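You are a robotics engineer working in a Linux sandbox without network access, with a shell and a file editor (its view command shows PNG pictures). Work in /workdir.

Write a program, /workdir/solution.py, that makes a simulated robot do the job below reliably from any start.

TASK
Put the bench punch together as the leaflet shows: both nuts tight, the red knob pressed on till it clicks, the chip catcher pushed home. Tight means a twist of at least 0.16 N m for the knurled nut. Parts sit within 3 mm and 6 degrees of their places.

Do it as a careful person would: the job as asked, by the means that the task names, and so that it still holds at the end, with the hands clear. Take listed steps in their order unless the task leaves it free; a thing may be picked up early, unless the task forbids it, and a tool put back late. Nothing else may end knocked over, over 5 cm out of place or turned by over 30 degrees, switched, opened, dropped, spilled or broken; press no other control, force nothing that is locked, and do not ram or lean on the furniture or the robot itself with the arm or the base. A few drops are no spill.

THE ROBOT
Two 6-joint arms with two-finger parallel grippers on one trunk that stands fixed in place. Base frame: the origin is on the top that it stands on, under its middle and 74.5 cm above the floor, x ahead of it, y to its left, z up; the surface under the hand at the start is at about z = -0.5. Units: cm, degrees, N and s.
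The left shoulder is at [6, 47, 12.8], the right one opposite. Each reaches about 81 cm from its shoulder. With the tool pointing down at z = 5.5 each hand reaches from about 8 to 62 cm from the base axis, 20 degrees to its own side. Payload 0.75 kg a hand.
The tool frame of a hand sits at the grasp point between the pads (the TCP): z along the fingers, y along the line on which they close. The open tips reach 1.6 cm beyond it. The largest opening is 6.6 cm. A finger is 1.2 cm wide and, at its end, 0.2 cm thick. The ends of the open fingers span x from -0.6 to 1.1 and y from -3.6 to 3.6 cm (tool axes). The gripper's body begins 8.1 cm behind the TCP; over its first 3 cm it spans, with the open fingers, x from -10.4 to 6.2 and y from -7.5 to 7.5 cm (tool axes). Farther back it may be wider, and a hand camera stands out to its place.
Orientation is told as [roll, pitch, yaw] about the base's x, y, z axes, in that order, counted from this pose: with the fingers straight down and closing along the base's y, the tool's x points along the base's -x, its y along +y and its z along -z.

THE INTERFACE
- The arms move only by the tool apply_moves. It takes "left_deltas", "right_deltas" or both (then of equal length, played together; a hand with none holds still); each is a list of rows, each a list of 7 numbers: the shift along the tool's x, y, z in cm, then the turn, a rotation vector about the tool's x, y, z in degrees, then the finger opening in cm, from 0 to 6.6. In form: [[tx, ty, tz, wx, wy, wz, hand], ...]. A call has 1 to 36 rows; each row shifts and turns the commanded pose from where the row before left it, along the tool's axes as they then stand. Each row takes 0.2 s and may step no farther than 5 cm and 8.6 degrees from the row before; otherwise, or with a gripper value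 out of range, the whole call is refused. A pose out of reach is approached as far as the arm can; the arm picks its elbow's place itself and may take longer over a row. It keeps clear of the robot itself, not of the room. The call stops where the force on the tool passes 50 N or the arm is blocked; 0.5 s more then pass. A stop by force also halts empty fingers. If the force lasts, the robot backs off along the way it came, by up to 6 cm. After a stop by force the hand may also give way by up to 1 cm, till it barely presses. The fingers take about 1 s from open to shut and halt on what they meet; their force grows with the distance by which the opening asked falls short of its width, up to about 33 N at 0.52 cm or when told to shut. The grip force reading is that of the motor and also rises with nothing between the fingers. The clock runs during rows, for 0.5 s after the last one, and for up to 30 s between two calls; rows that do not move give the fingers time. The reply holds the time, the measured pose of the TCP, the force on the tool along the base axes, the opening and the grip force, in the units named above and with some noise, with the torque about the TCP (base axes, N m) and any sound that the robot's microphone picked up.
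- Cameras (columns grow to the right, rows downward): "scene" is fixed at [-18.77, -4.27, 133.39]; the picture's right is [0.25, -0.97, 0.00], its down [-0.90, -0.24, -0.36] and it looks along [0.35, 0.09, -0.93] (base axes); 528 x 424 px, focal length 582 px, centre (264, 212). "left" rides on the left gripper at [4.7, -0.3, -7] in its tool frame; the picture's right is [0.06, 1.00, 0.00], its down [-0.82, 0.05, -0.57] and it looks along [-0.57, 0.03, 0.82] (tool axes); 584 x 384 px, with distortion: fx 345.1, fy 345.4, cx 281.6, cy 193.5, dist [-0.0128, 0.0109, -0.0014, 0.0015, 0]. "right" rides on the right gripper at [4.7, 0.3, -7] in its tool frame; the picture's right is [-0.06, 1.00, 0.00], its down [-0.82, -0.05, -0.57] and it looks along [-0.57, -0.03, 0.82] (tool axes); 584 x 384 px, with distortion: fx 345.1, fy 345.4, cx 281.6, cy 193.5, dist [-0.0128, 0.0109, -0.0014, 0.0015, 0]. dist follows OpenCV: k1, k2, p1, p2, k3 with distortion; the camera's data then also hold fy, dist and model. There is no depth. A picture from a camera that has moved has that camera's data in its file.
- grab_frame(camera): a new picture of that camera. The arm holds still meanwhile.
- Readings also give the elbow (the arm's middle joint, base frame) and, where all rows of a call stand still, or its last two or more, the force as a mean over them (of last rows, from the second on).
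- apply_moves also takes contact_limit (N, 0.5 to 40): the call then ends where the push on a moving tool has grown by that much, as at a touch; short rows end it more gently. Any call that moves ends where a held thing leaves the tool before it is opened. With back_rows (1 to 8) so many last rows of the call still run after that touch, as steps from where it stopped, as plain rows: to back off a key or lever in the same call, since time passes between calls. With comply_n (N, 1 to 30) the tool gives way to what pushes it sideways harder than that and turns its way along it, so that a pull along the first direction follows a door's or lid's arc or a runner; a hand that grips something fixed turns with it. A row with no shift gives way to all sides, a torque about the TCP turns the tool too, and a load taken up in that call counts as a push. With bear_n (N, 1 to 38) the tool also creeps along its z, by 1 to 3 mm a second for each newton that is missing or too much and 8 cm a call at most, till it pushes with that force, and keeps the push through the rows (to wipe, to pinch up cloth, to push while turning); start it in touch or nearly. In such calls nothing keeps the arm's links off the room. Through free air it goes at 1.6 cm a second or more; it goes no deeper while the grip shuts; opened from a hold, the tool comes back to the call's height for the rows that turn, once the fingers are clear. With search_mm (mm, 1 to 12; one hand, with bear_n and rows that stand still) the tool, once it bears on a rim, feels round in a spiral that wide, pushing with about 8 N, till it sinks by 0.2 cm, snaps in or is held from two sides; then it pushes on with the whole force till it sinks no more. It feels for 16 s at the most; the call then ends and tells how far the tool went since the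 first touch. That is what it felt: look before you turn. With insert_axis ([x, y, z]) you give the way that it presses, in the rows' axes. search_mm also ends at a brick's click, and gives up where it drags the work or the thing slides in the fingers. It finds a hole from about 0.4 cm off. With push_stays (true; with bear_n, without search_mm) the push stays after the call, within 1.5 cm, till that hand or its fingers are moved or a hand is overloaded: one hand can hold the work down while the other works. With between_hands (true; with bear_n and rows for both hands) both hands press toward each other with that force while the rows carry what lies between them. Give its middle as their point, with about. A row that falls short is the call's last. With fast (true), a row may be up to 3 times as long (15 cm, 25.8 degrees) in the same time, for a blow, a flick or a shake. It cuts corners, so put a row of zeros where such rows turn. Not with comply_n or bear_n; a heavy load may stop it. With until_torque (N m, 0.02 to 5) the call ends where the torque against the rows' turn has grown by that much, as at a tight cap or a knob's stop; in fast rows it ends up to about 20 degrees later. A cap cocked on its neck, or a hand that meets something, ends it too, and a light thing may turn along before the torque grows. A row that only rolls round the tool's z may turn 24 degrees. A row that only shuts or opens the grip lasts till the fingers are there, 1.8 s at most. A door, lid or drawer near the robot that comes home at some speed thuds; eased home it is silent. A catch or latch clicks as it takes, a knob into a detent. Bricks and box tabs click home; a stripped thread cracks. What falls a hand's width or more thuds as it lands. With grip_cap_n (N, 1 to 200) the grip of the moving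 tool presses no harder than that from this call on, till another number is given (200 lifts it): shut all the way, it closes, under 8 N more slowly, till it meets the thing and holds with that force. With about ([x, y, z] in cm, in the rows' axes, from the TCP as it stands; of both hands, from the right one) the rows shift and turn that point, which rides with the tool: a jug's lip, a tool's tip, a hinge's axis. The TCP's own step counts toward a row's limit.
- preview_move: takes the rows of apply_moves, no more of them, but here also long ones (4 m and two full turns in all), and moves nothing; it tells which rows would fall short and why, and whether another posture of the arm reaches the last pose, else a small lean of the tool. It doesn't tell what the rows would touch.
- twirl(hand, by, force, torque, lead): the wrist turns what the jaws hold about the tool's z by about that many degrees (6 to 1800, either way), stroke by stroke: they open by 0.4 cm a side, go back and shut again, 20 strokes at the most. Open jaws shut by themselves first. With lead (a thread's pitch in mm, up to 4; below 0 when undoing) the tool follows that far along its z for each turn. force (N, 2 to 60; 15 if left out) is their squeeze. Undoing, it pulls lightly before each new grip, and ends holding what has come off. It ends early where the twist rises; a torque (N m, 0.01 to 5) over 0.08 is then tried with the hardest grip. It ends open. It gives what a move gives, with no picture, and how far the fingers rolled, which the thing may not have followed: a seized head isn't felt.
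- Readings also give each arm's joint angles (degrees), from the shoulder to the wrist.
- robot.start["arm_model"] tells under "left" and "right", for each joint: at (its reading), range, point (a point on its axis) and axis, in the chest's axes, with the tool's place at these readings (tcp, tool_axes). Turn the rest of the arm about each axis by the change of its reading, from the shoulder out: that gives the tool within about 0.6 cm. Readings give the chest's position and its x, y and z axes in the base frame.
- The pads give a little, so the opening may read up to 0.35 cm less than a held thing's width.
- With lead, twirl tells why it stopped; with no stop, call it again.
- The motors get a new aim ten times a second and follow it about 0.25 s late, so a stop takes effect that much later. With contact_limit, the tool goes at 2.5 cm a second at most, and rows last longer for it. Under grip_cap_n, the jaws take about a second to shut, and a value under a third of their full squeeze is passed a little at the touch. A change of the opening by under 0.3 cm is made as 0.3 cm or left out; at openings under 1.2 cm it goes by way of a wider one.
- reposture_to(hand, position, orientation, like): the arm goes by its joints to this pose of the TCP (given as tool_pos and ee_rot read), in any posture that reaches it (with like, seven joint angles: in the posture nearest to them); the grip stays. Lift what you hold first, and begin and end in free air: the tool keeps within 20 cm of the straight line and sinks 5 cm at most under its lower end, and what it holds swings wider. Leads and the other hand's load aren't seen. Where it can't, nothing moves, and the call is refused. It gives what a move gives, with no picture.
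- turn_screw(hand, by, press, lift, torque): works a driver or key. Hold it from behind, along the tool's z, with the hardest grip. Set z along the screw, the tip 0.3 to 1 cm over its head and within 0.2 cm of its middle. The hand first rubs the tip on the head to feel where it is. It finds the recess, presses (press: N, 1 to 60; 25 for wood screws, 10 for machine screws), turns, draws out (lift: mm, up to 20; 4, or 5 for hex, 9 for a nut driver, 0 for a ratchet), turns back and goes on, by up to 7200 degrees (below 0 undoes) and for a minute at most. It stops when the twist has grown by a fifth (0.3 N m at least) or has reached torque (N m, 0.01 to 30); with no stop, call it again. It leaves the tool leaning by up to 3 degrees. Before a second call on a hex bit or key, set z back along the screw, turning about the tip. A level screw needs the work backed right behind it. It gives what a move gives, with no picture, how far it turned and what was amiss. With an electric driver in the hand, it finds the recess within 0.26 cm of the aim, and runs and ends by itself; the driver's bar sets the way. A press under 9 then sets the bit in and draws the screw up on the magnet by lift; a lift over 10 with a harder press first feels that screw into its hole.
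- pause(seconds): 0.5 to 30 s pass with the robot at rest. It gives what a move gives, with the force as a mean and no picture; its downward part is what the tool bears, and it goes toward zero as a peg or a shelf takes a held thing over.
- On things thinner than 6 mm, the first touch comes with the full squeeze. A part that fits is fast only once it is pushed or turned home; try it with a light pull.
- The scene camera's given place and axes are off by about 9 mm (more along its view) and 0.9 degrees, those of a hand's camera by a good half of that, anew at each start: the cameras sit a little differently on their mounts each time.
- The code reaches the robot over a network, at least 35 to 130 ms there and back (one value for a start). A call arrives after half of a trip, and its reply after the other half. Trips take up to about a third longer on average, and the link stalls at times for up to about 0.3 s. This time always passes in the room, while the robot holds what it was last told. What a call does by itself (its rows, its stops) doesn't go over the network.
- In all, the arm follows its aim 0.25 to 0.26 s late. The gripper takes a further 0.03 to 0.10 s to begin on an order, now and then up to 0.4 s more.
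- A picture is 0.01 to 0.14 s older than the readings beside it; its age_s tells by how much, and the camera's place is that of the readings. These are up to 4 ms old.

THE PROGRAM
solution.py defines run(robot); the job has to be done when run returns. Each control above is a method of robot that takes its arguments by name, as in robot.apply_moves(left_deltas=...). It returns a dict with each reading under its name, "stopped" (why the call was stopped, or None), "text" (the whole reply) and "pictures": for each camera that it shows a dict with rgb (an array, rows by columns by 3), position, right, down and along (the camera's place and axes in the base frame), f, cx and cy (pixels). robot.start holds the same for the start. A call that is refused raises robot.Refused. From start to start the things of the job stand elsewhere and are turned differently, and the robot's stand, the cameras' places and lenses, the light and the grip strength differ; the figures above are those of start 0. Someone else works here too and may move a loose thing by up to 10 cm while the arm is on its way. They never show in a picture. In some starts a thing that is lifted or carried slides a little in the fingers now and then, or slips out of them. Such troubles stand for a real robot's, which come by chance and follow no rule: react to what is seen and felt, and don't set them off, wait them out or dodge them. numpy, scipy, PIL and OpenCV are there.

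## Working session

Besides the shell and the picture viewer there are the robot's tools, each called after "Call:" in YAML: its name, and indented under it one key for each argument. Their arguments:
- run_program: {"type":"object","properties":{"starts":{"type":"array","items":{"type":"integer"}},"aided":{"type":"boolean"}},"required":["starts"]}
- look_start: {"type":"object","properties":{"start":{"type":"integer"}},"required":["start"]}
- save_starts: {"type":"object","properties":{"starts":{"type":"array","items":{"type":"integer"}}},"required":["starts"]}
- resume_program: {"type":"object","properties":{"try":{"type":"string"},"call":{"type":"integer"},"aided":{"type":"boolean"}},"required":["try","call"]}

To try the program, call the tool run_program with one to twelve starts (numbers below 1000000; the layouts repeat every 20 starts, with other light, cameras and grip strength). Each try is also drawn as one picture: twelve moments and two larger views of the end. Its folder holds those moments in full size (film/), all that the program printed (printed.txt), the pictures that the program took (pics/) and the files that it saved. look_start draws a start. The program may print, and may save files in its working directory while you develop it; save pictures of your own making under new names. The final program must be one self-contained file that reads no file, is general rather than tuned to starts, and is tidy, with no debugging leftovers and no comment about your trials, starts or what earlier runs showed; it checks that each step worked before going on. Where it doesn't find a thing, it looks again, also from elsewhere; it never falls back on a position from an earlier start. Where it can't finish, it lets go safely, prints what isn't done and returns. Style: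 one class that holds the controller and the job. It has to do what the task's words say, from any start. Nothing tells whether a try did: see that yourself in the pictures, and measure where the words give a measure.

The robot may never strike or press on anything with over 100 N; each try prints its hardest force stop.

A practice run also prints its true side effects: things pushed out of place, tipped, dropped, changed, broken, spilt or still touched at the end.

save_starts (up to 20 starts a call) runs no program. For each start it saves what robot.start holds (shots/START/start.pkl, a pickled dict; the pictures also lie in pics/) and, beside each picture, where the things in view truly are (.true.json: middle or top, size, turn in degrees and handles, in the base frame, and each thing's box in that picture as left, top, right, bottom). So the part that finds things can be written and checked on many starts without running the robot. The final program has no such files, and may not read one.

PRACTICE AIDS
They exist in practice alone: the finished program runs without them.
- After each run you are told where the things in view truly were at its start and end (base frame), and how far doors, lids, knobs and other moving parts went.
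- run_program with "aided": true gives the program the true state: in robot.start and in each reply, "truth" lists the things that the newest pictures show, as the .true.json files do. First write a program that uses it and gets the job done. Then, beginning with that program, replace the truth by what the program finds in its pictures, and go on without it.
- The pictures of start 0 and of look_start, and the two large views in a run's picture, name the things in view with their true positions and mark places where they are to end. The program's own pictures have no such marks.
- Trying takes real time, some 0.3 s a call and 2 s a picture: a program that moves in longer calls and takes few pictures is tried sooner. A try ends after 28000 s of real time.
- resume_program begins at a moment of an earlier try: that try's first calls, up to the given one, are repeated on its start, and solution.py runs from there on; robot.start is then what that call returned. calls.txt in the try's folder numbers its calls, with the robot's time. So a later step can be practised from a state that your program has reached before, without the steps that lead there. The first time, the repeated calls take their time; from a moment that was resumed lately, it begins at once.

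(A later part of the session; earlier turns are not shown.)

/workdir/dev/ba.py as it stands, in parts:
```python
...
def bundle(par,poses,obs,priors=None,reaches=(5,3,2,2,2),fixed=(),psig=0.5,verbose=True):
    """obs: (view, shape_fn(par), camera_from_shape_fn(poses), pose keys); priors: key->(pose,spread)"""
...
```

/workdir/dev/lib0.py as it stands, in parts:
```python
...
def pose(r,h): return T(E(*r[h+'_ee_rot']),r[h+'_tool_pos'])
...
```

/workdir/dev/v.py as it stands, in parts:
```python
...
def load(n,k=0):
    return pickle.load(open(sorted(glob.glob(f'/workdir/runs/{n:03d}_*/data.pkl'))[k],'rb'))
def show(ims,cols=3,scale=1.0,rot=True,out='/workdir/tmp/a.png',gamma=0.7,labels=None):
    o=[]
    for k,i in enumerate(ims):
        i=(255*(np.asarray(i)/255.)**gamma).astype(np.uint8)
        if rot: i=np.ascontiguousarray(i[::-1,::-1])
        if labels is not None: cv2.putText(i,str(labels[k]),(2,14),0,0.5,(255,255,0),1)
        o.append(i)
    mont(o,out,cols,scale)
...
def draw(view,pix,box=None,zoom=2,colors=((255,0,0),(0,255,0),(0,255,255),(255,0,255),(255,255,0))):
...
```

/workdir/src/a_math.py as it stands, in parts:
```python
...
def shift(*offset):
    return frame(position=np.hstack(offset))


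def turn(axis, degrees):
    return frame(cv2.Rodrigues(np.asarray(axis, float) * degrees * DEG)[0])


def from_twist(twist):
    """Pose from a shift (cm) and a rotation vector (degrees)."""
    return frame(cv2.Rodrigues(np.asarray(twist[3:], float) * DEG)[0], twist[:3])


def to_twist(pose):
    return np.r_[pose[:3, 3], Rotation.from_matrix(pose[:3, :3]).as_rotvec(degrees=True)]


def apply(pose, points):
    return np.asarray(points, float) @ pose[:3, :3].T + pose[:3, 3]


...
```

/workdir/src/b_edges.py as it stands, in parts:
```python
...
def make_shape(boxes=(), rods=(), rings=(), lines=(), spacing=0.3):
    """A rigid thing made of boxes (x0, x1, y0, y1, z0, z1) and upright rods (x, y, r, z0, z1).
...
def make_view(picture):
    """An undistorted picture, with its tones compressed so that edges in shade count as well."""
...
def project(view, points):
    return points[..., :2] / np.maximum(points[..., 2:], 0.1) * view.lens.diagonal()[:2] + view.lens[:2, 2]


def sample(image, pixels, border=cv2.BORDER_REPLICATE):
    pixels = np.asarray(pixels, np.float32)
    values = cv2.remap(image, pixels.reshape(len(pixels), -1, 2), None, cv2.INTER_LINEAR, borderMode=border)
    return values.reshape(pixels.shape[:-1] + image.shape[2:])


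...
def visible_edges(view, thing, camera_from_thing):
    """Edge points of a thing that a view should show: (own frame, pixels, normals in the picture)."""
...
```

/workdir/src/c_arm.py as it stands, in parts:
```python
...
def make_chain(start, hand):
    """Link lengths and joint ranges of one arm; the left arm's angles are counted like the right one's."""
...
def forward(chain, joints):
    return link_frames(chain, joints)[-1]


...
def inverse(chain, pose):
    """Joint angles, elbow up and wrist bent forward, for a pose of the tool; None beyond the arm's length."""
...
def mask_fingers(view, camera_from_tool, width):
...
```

Call:
run_program:
  starts: [0]
  aided: true

```text
start 0: the program ran to its end; ended at 112 s after 110 calls; force stops 0; side effects: none; picture: runs/006_start0/film.png
truly, at the start (base frame, cm): bench punch base middle [31.2, 5.2, 5.4], turned 178.0 degrees; chip catcher middle [26.9, 46.1, 1.2], turned -37.0 degrees; guide block middle [45.5, 35.6, 2.2], turned -88.0 degrees; press bar middle [37.9, 35.2, 2.3], turned -88.0 degrees; die bush middle [22.0, -19.5, 1.1], turned -13.0 degrees; punch spring middle [41.4, -25.4, 1.5], turned -176.0 degrees; cutter pin middle [24.7, -24.1, 2.6], turned -132.0 degrees; die bush middle [35.0, -19.0, 1.2], turned 79.0 degrees; punch spring middle [43.8, -9.1, 0.7], turned 133.0 degrees; cutter pin middle [40.6, -20.7, 2.6], turned 80.0 degrees; knurled nut middle [22.7, -9.1, 0.2], turned -113.0 degrees; knurled nut middle [32.1, -11.3, 0.6], turned 56.0 degrees; palm knob middle [26.6, 29.7, 1.6], turned 29.0 degrees; punch parts board middle [35.2, -20.6, 1.3], turned -92.0 degrees; punch bar board middle [35.7, 35.1, 0.4], turned -88.0 degrees; punch leaflet middle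 [62.3, 17.1, 12.7], turned -92.0 degrees
truly, at the end (base frame, cm): bench punch base middle [31.2, 5.2, 5.4], turned 178.0 degrees; chip catcher middle [26.9, 46.1, 1.2], turned -37.0 degrees; guide block middle [45.5, 35.6, 2.2], turned -88.0 degrees; press bar middle [37.9, 35.2, 2.3], turned -88.0 degrees; die bush middle [22.0, -19.5, 1.1], turned -13.0 degrees; punch spring middle [41.4, -25.4, 1.5], turned -176.0 degrees; cutter pin middle [24.7, -24.1, 2.6], turned -132.0 degrees; punch spring middle [43.8, -9.1, 0.7], turned 133.0 degrees; cutter pin middle [40.6, -20.7, 2.6], turned 80.0 degrees; knurled nut middle [22.7, -9.1, 0.2], turned -113.0 degrees; knurled nut middle [32.1, -11.3, 0.6], turned 56.0 degrees; palm knob middle [26.6, 29.7, 1.6], turned 29.0 degrees; punch parts board middle [35.2, -20.6, 1.3], turned -92.0 degrees; punch bar board middle [35.7, 35.1, 0.4], turned -88.0 degrees; punch leaflet middle [62.3, 17.1, 12.7], turned -92.0 degrees
  0.14  0.15  0.15  0.17  0.16  0.18  0.29  0.19  0.18  0.22  0.26  0.22  0.17
   q4  0.00  0.10  0.47  0.47  0.71  1.03  0.99  1.27  1.55  1.62  1.63  1.65  2.07  2.34
   q6  0.00 -0.19 -0.48 -0.48 -0.60 -0.91 -1.03 -1.29 -1.60 -1.75 -1.80 -1.86 -2.16 -2.46
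   Fy  0.80 -0.80  2.50  2.10 -1.40  2.60  1.30  2.90  2.40  1.90  1.60  1.30  1.50  1.80
down .5 slow
   y  0.00 -0.01  0.01 -0.01  0.01  0.07  0.04  0.02 -0.01  0.04
   z  0.00 -0.56 -1.01 -1.53 -2.07 -2.54 -3.07 -3.54 -4.12 -4.51
   q2  0.00  0.22  0.35  0.47  0.71  0.98  1.12  1.25  1.45  1.66
   q4  0.00  0.72  1.38  2.19  2.83  3.30  4.09  4.79  5.61  6.02
   q6  0.00 -0.80 -1.59 -2.52 -3.32 -4.14 -5.08 -5.91 -6.92 -7.68
   Fy  1.00  0.20  1.40  0.50 -1.40  1.30  0.10  1.80  0.00  1.10
y .05
   y  0.00 -0.01 -0.01 -0.01 -0.05 -0.05 -0.07 -0.02  0.04  0.04  0.11  0.18  0.18  0.28  0.34  0.39  0.44  0.48  0.49  0.53  0.56  0.57  0.73  0.73  0.81  0.88
   z  0.00 -0.12 -0.12 -0.12 -0.36 -0.36 -0.50 -0.47 -0.51 -0.51 -0.46 -0.52 -0.52 -0.52 -0.48 -0.44 -0.42 -0.45 -0.44 -0.40 -0.46 -0.51 -0.45 -0.45 -0.48 -0.43
   q2  0.00  0.13  0.13  0.13  0.45  0.45  0.56  0.64  0.80  0.80  0.83  1.04  1.04  1.24  1.30  1.40  1.48  1.54  1.56  1.60  1.68  1.76  1.98  1.98  2.14  2.21
   q4  0.00  0.02  0.02  0.02 -0.04 -0.04  0.05 -0.14 -0.32 -0.32 -0.48 -0.71 -0.71 -1.04 -1.23 -1.47 -1.64 -1.69 -1.73 -1.88 -1.90 -1.94 -2.42 -2.42 -2.63 -2.85
   q6  0.00 -0.06 -0.06 -0.06  0.12  0.12  0.06  0.17  0.28  0.28  0.32  0.43  0.43  0.56  0.68  0.87  0.97  0.95  0.98  1.09  1.03  1.07  1.20  1.20  1.25  1.40
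   Fy  0.10 -2.50 -1.30 -2.40 -6.90 -6.80 -8.60 -8.20 -8.60 -8.90 -10.00 -9.10 -9.10 -9.30 -9.00 -8.70 -8.40 -9.40 -10.90 -9.40 -9.60 -9.80 -9.90 -6.90 -9.50 -9.00
roll .15
   y  0.00  0.09  0.09  0.11  0.11  0.02  0.02  0.02  0.01  0.01  0.01 -0.01  0.04  0.04  0.04  0.03  0.03  0.03  0.04  0.04
   z  0.00  0.02  0.02  0.02  0.02 -0.06 -0.06 -0.06 -0.05 -0.05 -0.05  0.00 -0.04 -0.04 -0.08 -0.06 -0.06 -0.10 -0.10 -0.10
   q2  0.00  0.44  0.50  0.48  0.48  0.68  0.69  0.69  1.01  1.01  1.01  1.19  1.20  1.20  1.56  1.53  1.53  1.91  1.89  1.89
   q4  0.00 -0.78 -0.87 -0.84 -0.84 -1.03 -1.04 -1.04 -1.60 -1.60 -1.60 -2.00 -1.93 -1.93 -2.45 -2.44 -2.44 -2.99 -2.96 -2.96
   q6  0.00  0.69  0.82  0.72  0.72  1.14  1.14  1.14  1.82  1.82  1.82  2.34  2.27  2.27  2.87  2.89  2.89  3.50  3.44  3.44
   Fy -9.00 -9.30 -9.10 -4.10 -4.00 -8.60 -8.60 -9.70 -8.10 -9.90 -10.00 -10.10 -9.40 -9.40 -9.10 -7.80 -7.20 -9.90 -9.10 -10.20
```

```bash
cd /workdir; head -22 runs/006*/printed.txt
```

```text
zero
   y  0.00  0.00  0.00  0.00  0.00  0.00  0.00  0.00
   z  0.00  0.00  0.00  0.00  0.00  0.00  0.00  0.00
   q2  0.00  0.00  0.00  0.00  0.00  0.00  0.00  0.00
   q4  0.00  0.00  0.00  0.00  0.00  0.00  0.00  0.00
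   q6  0.00  0.00  0.00  0.00  0.00  0.00  0.00  0.00
   Fy -9.50 -7.80 -8.90 -9.50 -8.70 -9.00 -9.50 -9.20
tiny rot
   y  0.00  0.05  0.05  0.05  0.05  0.07  0.07  0.07
   z  0.00  0.04  0.04  0.02  0.02  0.07  0.07  0.07
   q2  0.00  0.04  0.04  0.04  0.04  0.11  0.11  0.11
   q4  0.00 -0.14 -0.14 -0.10 -0.10 -0.30 -0.30 -0.30
   q6  0.00 -0.04 -0.04 -0.07 -0.07  0.06  0.06  0.06
   Fy -9.30 -10.30 -9.40 -8.00 -8.60 -9.20 -9.90 -9.70
down .1
   y  0.00  0.05  0.10  0.13  0.16  0.16  0.19  0.15  0.12  0.09  0.13  0.13  0.16  0.16  0.19  0.16  0.17  0.13  0.15  0.17  0.20  0.15
   z  0.00  0.00 -0.09 -0.10 -0.10 -0.10 -0.16 -0.40 -0.53 -0.71 -0.82 -0.82 -0.84 -0.92 -0.96 -1.17 -1.22 -1.32 -1.41 -1.45 -1.57 -1.75
   q2  0.00  0.03 -0.01  0.06  0.03  0.03  0.03  0.01  0.01 -0.05 -0.07 -0.07  0.02 -0.04  0.04  0.02 -0.01 -0.04 -0.04  0.01  0.06 -0.05
   q4  0.00 -0.04  0.20  0.10  0.14  0.14  0.26  0.75  0.99  1.44  1.68  1.68  1.58  1.83  1.77  2.20  2.36  2.59  2.77  2.76  2.91  3.42
   q6  0.00 -0.12 -0.54 -0.52 -0.67 -0.67 -0.87 -1.26 -1.37 -1.75 -2.11 -2.11 -2.09 -2.37 -2.39 -2.72 -2.92 -3.05 -3.31 -3.35 -3.60 -3.96
   Fy -1.90 -1.90  3.20  1.80  1.60  2.30  2.70  2.30  2.50  3.20  2.20  2.70  1.70  1.70  1.00  1.80  1.30  2.60  1.50  2.20  1.20  1.90
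down .1 + still
```

```bash
cd /workdir
cd dev; cat > cal0.py <<'EOF'
from ba import *
meta=pickle.load(open('../tmp/basefit.pkl','rb'));mounts=pickle.load(open('../tmp/mounts.pkl','rb'))
st=load(3)['start'];CH={h:make_chain(st,h) for h in SIDES};CAL={}
for k in (0,1):
  for h in SIDES:
    c=CH[h];L=[m for m in meta.values() if m['k']==k and m['h']==h and m['tag']=='base']
    def res(x): return np.r_[np.ravel([to_twist(inv(m['M']@inv(forward(c,inverse(c,pose(m['r'],h))+x[:6])@from_twist(x[6:]))@m['B'])@m['C'])/[.05,.05,.05,.2,.2,.2] for m in L]),x/np.r_[[3]*6,[.1]*3,[.3]*3]]
    CAL[k,h]=least_squares(res,np.zeros(12),loss='soft_l1').x
def cview(p,k=0):
    h=p['cam'];x=CAL[k,h];V=make_view(p);mask_fingers(V,mounts[2*k,h],p['r'][h+'_width'])
    V.cw=mounts[2*k,h]@inv(forward(CH[h],inverse(CH[h],pose(p['r'],h))+x[:6])@from_twist(x[6:]));return V
def ortho(V,P,x,y,z,s=20):
    X,Y=np.meshgrid(np.arange(x[0],x[1],1/s),np.arange(y[1],y[0],-1/s))
    im=np.clip(sample(V.rgb,project(V,apply(V.cw@P,np.dstack([X,Y,X*0+z]))),cv2.BORDER_CONSTANT),0,255).astype(np.uint8)
    for i in range(int(x[0]),int(x[1])):
        for j in range(int(y[0])+1,int(y[1])+1):
            cv2.circle(im,(int((i-x[0])*s),int((y[1]-j)*s)),2 if i%5==0 and j%5==0 else 0,(255,0,0) if i or j else (0,0,255),-1)
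    return im
EOF
python3 -c "
from cal0 import *
P=load(3)['pics'];P5=load(5)['pics']
pb=shift(35.2,-20.6,-.53)@turn(EZ,-92);bb=shift(35.7,35.1,-.53)@turn(EZ,-88)
show([ortho(cview(P[42]),pb,(-10,10),(-14,14),1.6,19),ortho(cview(P[39]),pb,(-10,10),(-14,14),3.6,19),ortho(cview(P[22]),bb,(-13,13),(-14,14),1.8,19),ortho(cview(P[26]),shift(26.9,46.1,.27)@turn(EZ,-37),(-7,7),(-7,7),1.8,38),ortho(cview(P[37]),pb,(-10,10),(-14,14),1.6,19),P5[[i for i,p in enumerate(P5) if p['tag']=='j4'][0]]['rgb'][::-1,::-1][:,:530]],3,rot=False)
"
```

```text
(no output)
```

View /workdir/tmp/a.png

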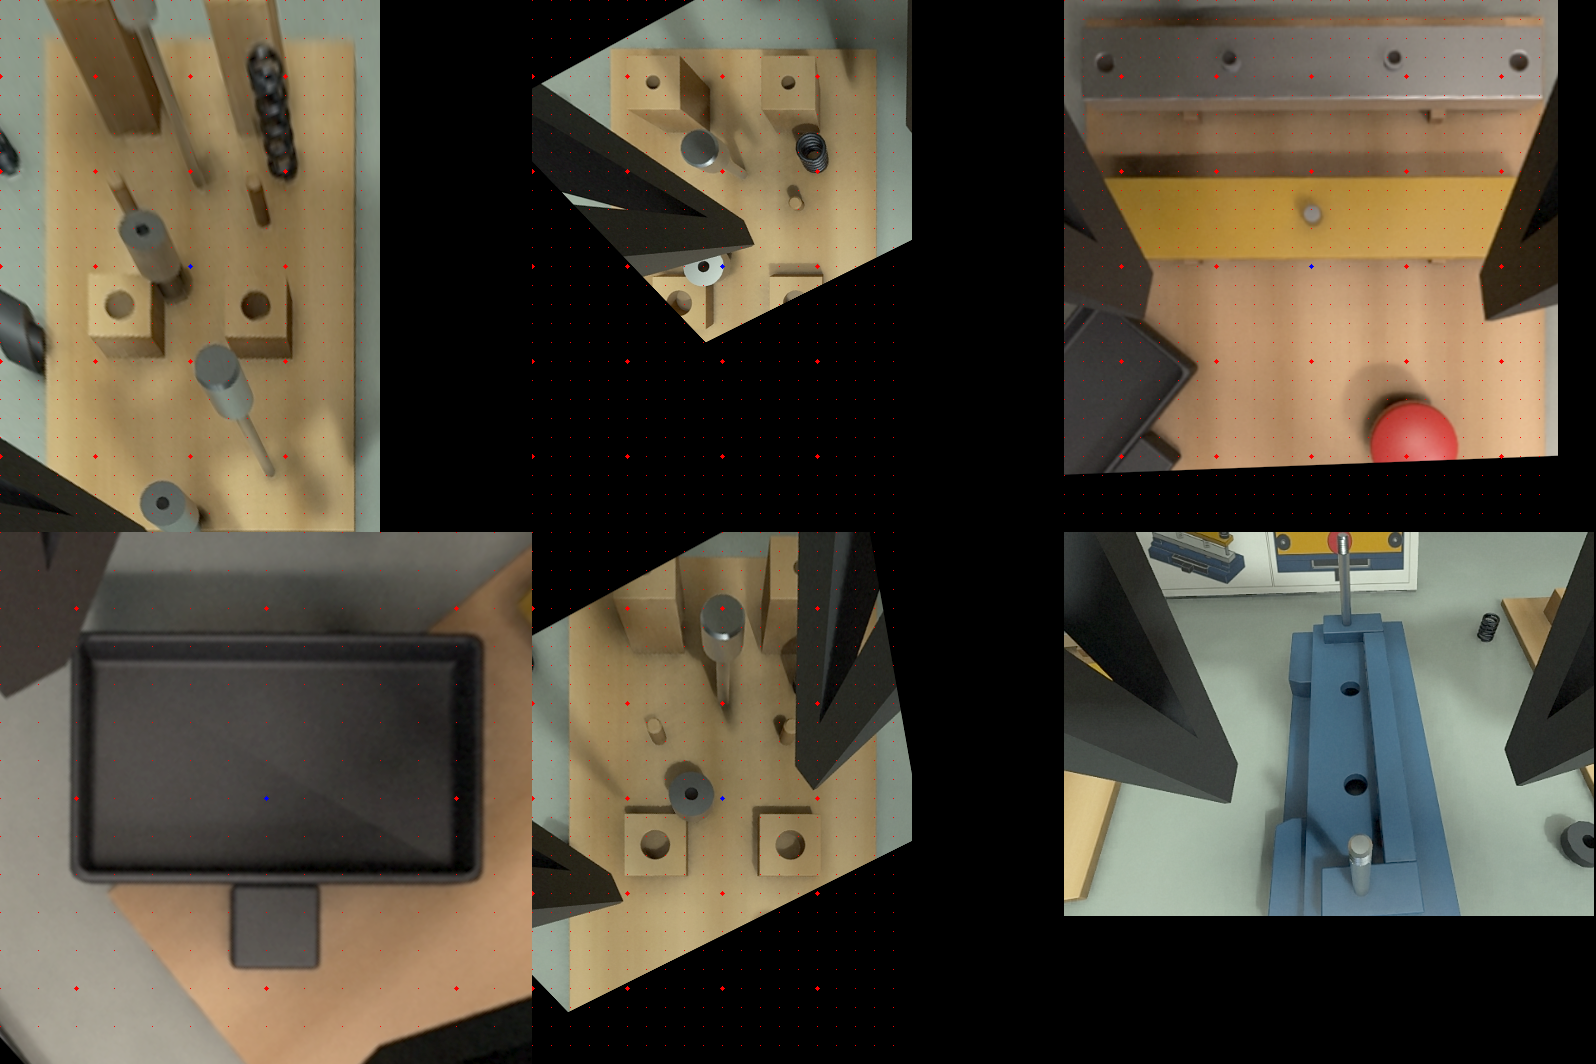

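```bash
cd /workdir/dev; cat > meas.py <<'EOF'
from cal0 import *
P=load(3)['pics'];P5=[p for p in load(5)['pics'] if p['tag']=='base']
ims=[]
def meas(name,fn,par,insts,fixed=(),reaches=(8,6,4,3,2,2,2),showi=(0,),box=170,so=[.3,.3,.15,1,1,1]):
    obs=[];poses={};pri={}
    for j,(X,pics) in enumerate(insts):
        poses['o',j]=X;pri['o',j]=(X,so)
        for i,p in enumerate(pics):
            V=cview(p);poses[j,i]=np.eye(4);pri[j,i]=(np.eye(4),[.02,.02,.01,.05,.05,.05])
            obs.append((V,fn,lambda Q,j=j,i=i,V=V:Q[j,i]@V.cw@Q['o',j],[(j,i),('o',j)]))
    print(name,end=': ')
    _,poses=bundle(par,poses,obs,pri,reaches[:3],fixed=tuple(par),verbose=False)
    par,poses=bundle(par,poses,obs,pri,reaches[1:],fixed=fixed,psig=.15)
    print('    ',[to_twist(inv(pri['o',j][0])@poses['o',j]).round(2) for j in range(len(insts))])
    for i in showi:
        V,_,cf,_=obs[i];px=visible_edges(V,Record(shape=fn(**par)),cf(poses))[1];c=(px.min(0)+px.max(0))/2;b=int(np.ptp(px,axis=0).max()*1.15)
        ims.append(draw(V,[px],(c[0]-b/2,c[1]-b/2,b,b),390/b))
Z=-.53;O=lambda x,y,z,a=0:shift(x,y,Z+z)@turn(EZ,a)
meas('bush',lambda rs,rf,rh,z1,z2:make_shape(rods=[(0,0,rs,0,z1),(0,0,rf,z1,z2)],rings=[(0,0,rh,z2)],spacing=.1),dict(rs=.68,rf=1.1,rh=.32,z1=.7,z2=1.7),[(O(22,-19.5,.8),P[34:36]+P[42:44]),(O(35,-19,.82),P[36:39]+[P[42]])],fixed=('z2',),showi=(4,),reaches=(5,4,3,2,2,2),so=[.3,.3,.1,4,4,1])
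meas('pin',lambda rs,rf,rh,z1,z2,z3:make_shape(rods=[(0,0,rs,0,z1),(0,0,rf,z1,z2)],rings=[(0,0,rh,z3)],spacing=.1),dict(rs=.3,rf=.85,rh=.75,z1=3.6,z2=4.6,z3=4.7),[(O(24.7,-24.1,.8),P[42:44]+[P[34]]),(O(40.6,-20.7,.8),P[36:40])],fixed=('z3',),reaches=(5,4,3,2,2,2))
meas('spring',lambda r,ri,z0,z:make_shape(rods=[(0,0,r,z0,z)],rings=[(0,0,ri,z)],spacing=.1),dict(r=.85,ri=.62,z0=0,z=2.4),[(O(41.4,-25.4,.8),P[38:40]),(O(43.8,-9.1,0),P[40:42])],showi=(3,),reaches=(5,4,3,2,2,2))
meas('nut',lambda r,ri,z:make_shape(rods=[(0,0,r,0,z)],rings=[(0,0,ri,z)],spacing=.1),dict(r=1.33,ri=.41,z=1.4),[(O(22.7,-9.1,0),P[44:46]+[P[19],P[9],P[15]])],reaches=(5,4,3,2,2,2))
meas('knob',lambda r,ri,z1,z2:make_shape(rods=[(0,0,ri,0,z1),(0,0,r,z1,z2)],spacing=.1),dict(r=2.2,ri=1.1,z1=1.5,z2=2.2),[(O(26.6,29.7,.8),P[20:23])])
meas('guide',lambda l,w,h,xp,rp,xb,rb,ri,hb:make_shape(boxes=[(-l,l,-w,w,0,h)],rods=[(s*xb,0,rb,h,hb) for s in(-1,1)],rings=[(s*xp,0,rp,h) for s in(-1,1)]+[(s*xb,0,ri,hb) for s in(-1,1)]),dict(l=11.4,w=1.8,h=1.4,xp=10.22,rp=.47,xb=4,rb=.47,ri=.33,hb=1.8),[(O(45.5,35.6,1.8,-88),P[22:26]+[P[28]])],showi=(3,),reaches=(5,4,3,2,2,2))
meas('bar',lambda l,w,h,xp,rp,rb,hb:make_shape(boxes=[(-l,l,-w,w,0,h)],rods=[(0,0,rb,h,hb)],rings=[(s*xp,0,rp,h) for s in(-1,1)]),dict(l=11.4,w=2,h=1.2,xp=10.22,rp=.47,rb=.42,hb=2.1),[(O(37.9,35.2,1.8,-88),P[20:29])],showi=(8,),reaches=(5,4,3,2,2,2))
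def catcher(w,yb,yf,t,h,f,hw,hy,h0,h1): return make_shape(boxes=[(-w,w,yf,yb,0,f),(-w,-w+t,yf,yb,0,h),(w-t,w,yf,yb,0,h),(-w,w,yf,yf+t,0,h),(-w,w,yb-t,yb,0,h),(-hw,hw,hy,yf,h0,h1)])
meas('catcher',catcher,dict(w=5.45,yb=4.45,yf=-2.2,t=.2,h=1.8,f=.2,hw=1.2,hy=-4.45,h0=.1,h1=1.6),[(O(26.9,46.1,.8,-37),P[26:29])],fixed=('yb','h'),showi=(1,))
def pboard(w,l,h,x,y1,a1,h1,r1,y2,r2,h2,y3,a3,h3,r3): return make_shape(boxes=[(-w,w,-l,l,0,h)]+[(s*x-a,s*x+a,y-a,y+a,h,t) for s in(-1,1) for y,a,t in((y1,a1,h1),(y3,a3,h3))],rods=[(s*x,y2,r2,h,h2) for s in(-1,1)],rings=[(s*x,y,r,t) for s in(-1,1) for y,r,t in((y1,r1,h1),(y3,r3,h3))])
meas('pboard',pboard,dict(w=8.5,l=13.5,h=.8,x=3.55,y1=-2.45,a1=1.6,h1=1.7,r1=.78,y2=3.55,r2=.4,h2=1.8,y3=9.6,a3=1.4,h3=3.6,r3=.38),[(O(35.2,-20.6,0,-92),P[34:48])],fixed=('h',),showi=(8,))
def bboard(w,l,h,x,a,y0,y1,y2,y3,h1): return make_shape(boxes=[(-w,w,-l,l,0,h)]+[(s*x-a,s*x+a,u,v,h,h1) for s in(-1,1) for u,v in((y0,y1),(y2,y3))])
meas('bboard',bboard,dict(w=12.5,l=13.5,h=.8,x=6.5,a=.4,y0=0,y1=4.6,y2=7.6,y3=12,h1=1.8),[(O(35.7,35.1,0,-88),P[20:29])],fixed=('h',),showi=(2,))
meas('leaflet',lambda w,l:make_shape(boxes=[(-w,w,0,l,-.3,0)],spacing=.6),dict(w=21,l=29.7),[(O(62.3,17.1,0.15,-92)@shift(0,-9.65,0)@turn(EX,62),P5+P[20:26])],reaches=(20,14,8,5,3,2,2),so=[1,1,1,8,1,1],showi=(44,))
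V=cview(P[20]);ims.append(draw(V,[],(250,110,130,130),3))
show(ims,4)
EOF
python3 meas.py
```

```text
bush: mad 0.122 in 0.98 rs=0.669, rf=1.090, rh=0.306, z1=0.786, z2=1.700
     [array([-0.02, -0.07,  0.11,  0.32,  0.03,  0.  ]), array([ 0.03, -0.02,  0.2 ,  2.64,  3.38,  0.  ])]
pin: mad 0.197 in 0.95 rs=0.297, rf=0.843, rh=0.741, z1=3.586, z2=4.596, z3=4.700
     [array([ 0.09, -0.06,  0.11,  0.43, -0.61, -0.  ]), array([ 0.08, -0.13,  0.19, -0.06, -0.15,  0.  ])]
spring: mad 0.189 in 0.93 r=0.812, ri=0.657, z0=0.215, z=2.414
     [array([ 0.03, -0.04,  0.1 ,  0.09, -0.48,  0.  ]), array([-0.03, -0.12,  0.12,  0.16, -0.69,  0.  ])]
nut: mad 0.272 in 0.86 r=1.319, ri=0.413, z=1.400
     [array([ 0.05, -0.08,  0.16, -0.05, -0.17, -0.  ])]
knob: mad 0.244 in 0.93 r=2.176, ri=1.160, z1=1.400, z2=2.189
     [array([ 0.18, -0.06, -0.01, -0.48, -0.13,  0.  ])]
guide: mad 0.193 in 0.9 l=11.487, w=1.810, h=1.323, xp=10.293, rp=0.422, xb=4.026, rb=0.308, ri=0.310, hb=1.811
     [array([ 0.28,  0.25,  0.01,  0.89, -0.08,  0.15])]
bar: mad 0.222 in 0.9 l=11.367, w=2.008, h=1.082, xp=10.218, rp=0.441, rb=0.396, hb=2.029
     [array([ 0.18,  0.17,  0.09,  0.36, -0.01,  0.18])]
catcher: mad 0.347 in 0.78 w=5.334, yb=4.450, yf=-2.122, t=0.131, h=1.800, f=0.200, hw=1.172, hy=-4.483, h0=0.247, h1=1.503
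     [array([ 0.26, -0.03,  0.06, -1.21, -0.36, -0.31])]
pboard: mad 0.172 in 0.95 w=8.477, l=13.462, h=0.800, x=3.502, y1=-2.479, a1=1.591, h1=1.673, r1=0.757, y2=3.539, r2=0.396, h2=1.889, y3=9.522, a3=1.390, h3=3.575, r3=0.343
     [array([ 0.02,  0.02,  0.14,  0.19,  0.12, -0.02])]
bboard: mad 0.26 in 0.92 w=12.482, l=13.517, h=0.800, x=6.493, a=0.372, y0=0.033, y1=4.663, y2=7.625, y3=11.993, h1=1.725
     [array([0.18, 0.17, 0.05, 0.24, 0.2 , 0.27])]
leaflet: mad 0.132 in 0.98 w=20.969, l=29.700
     [array([ 0.13,  0.51,  0.17, -1.1 , -0.62, -0.32])]
```

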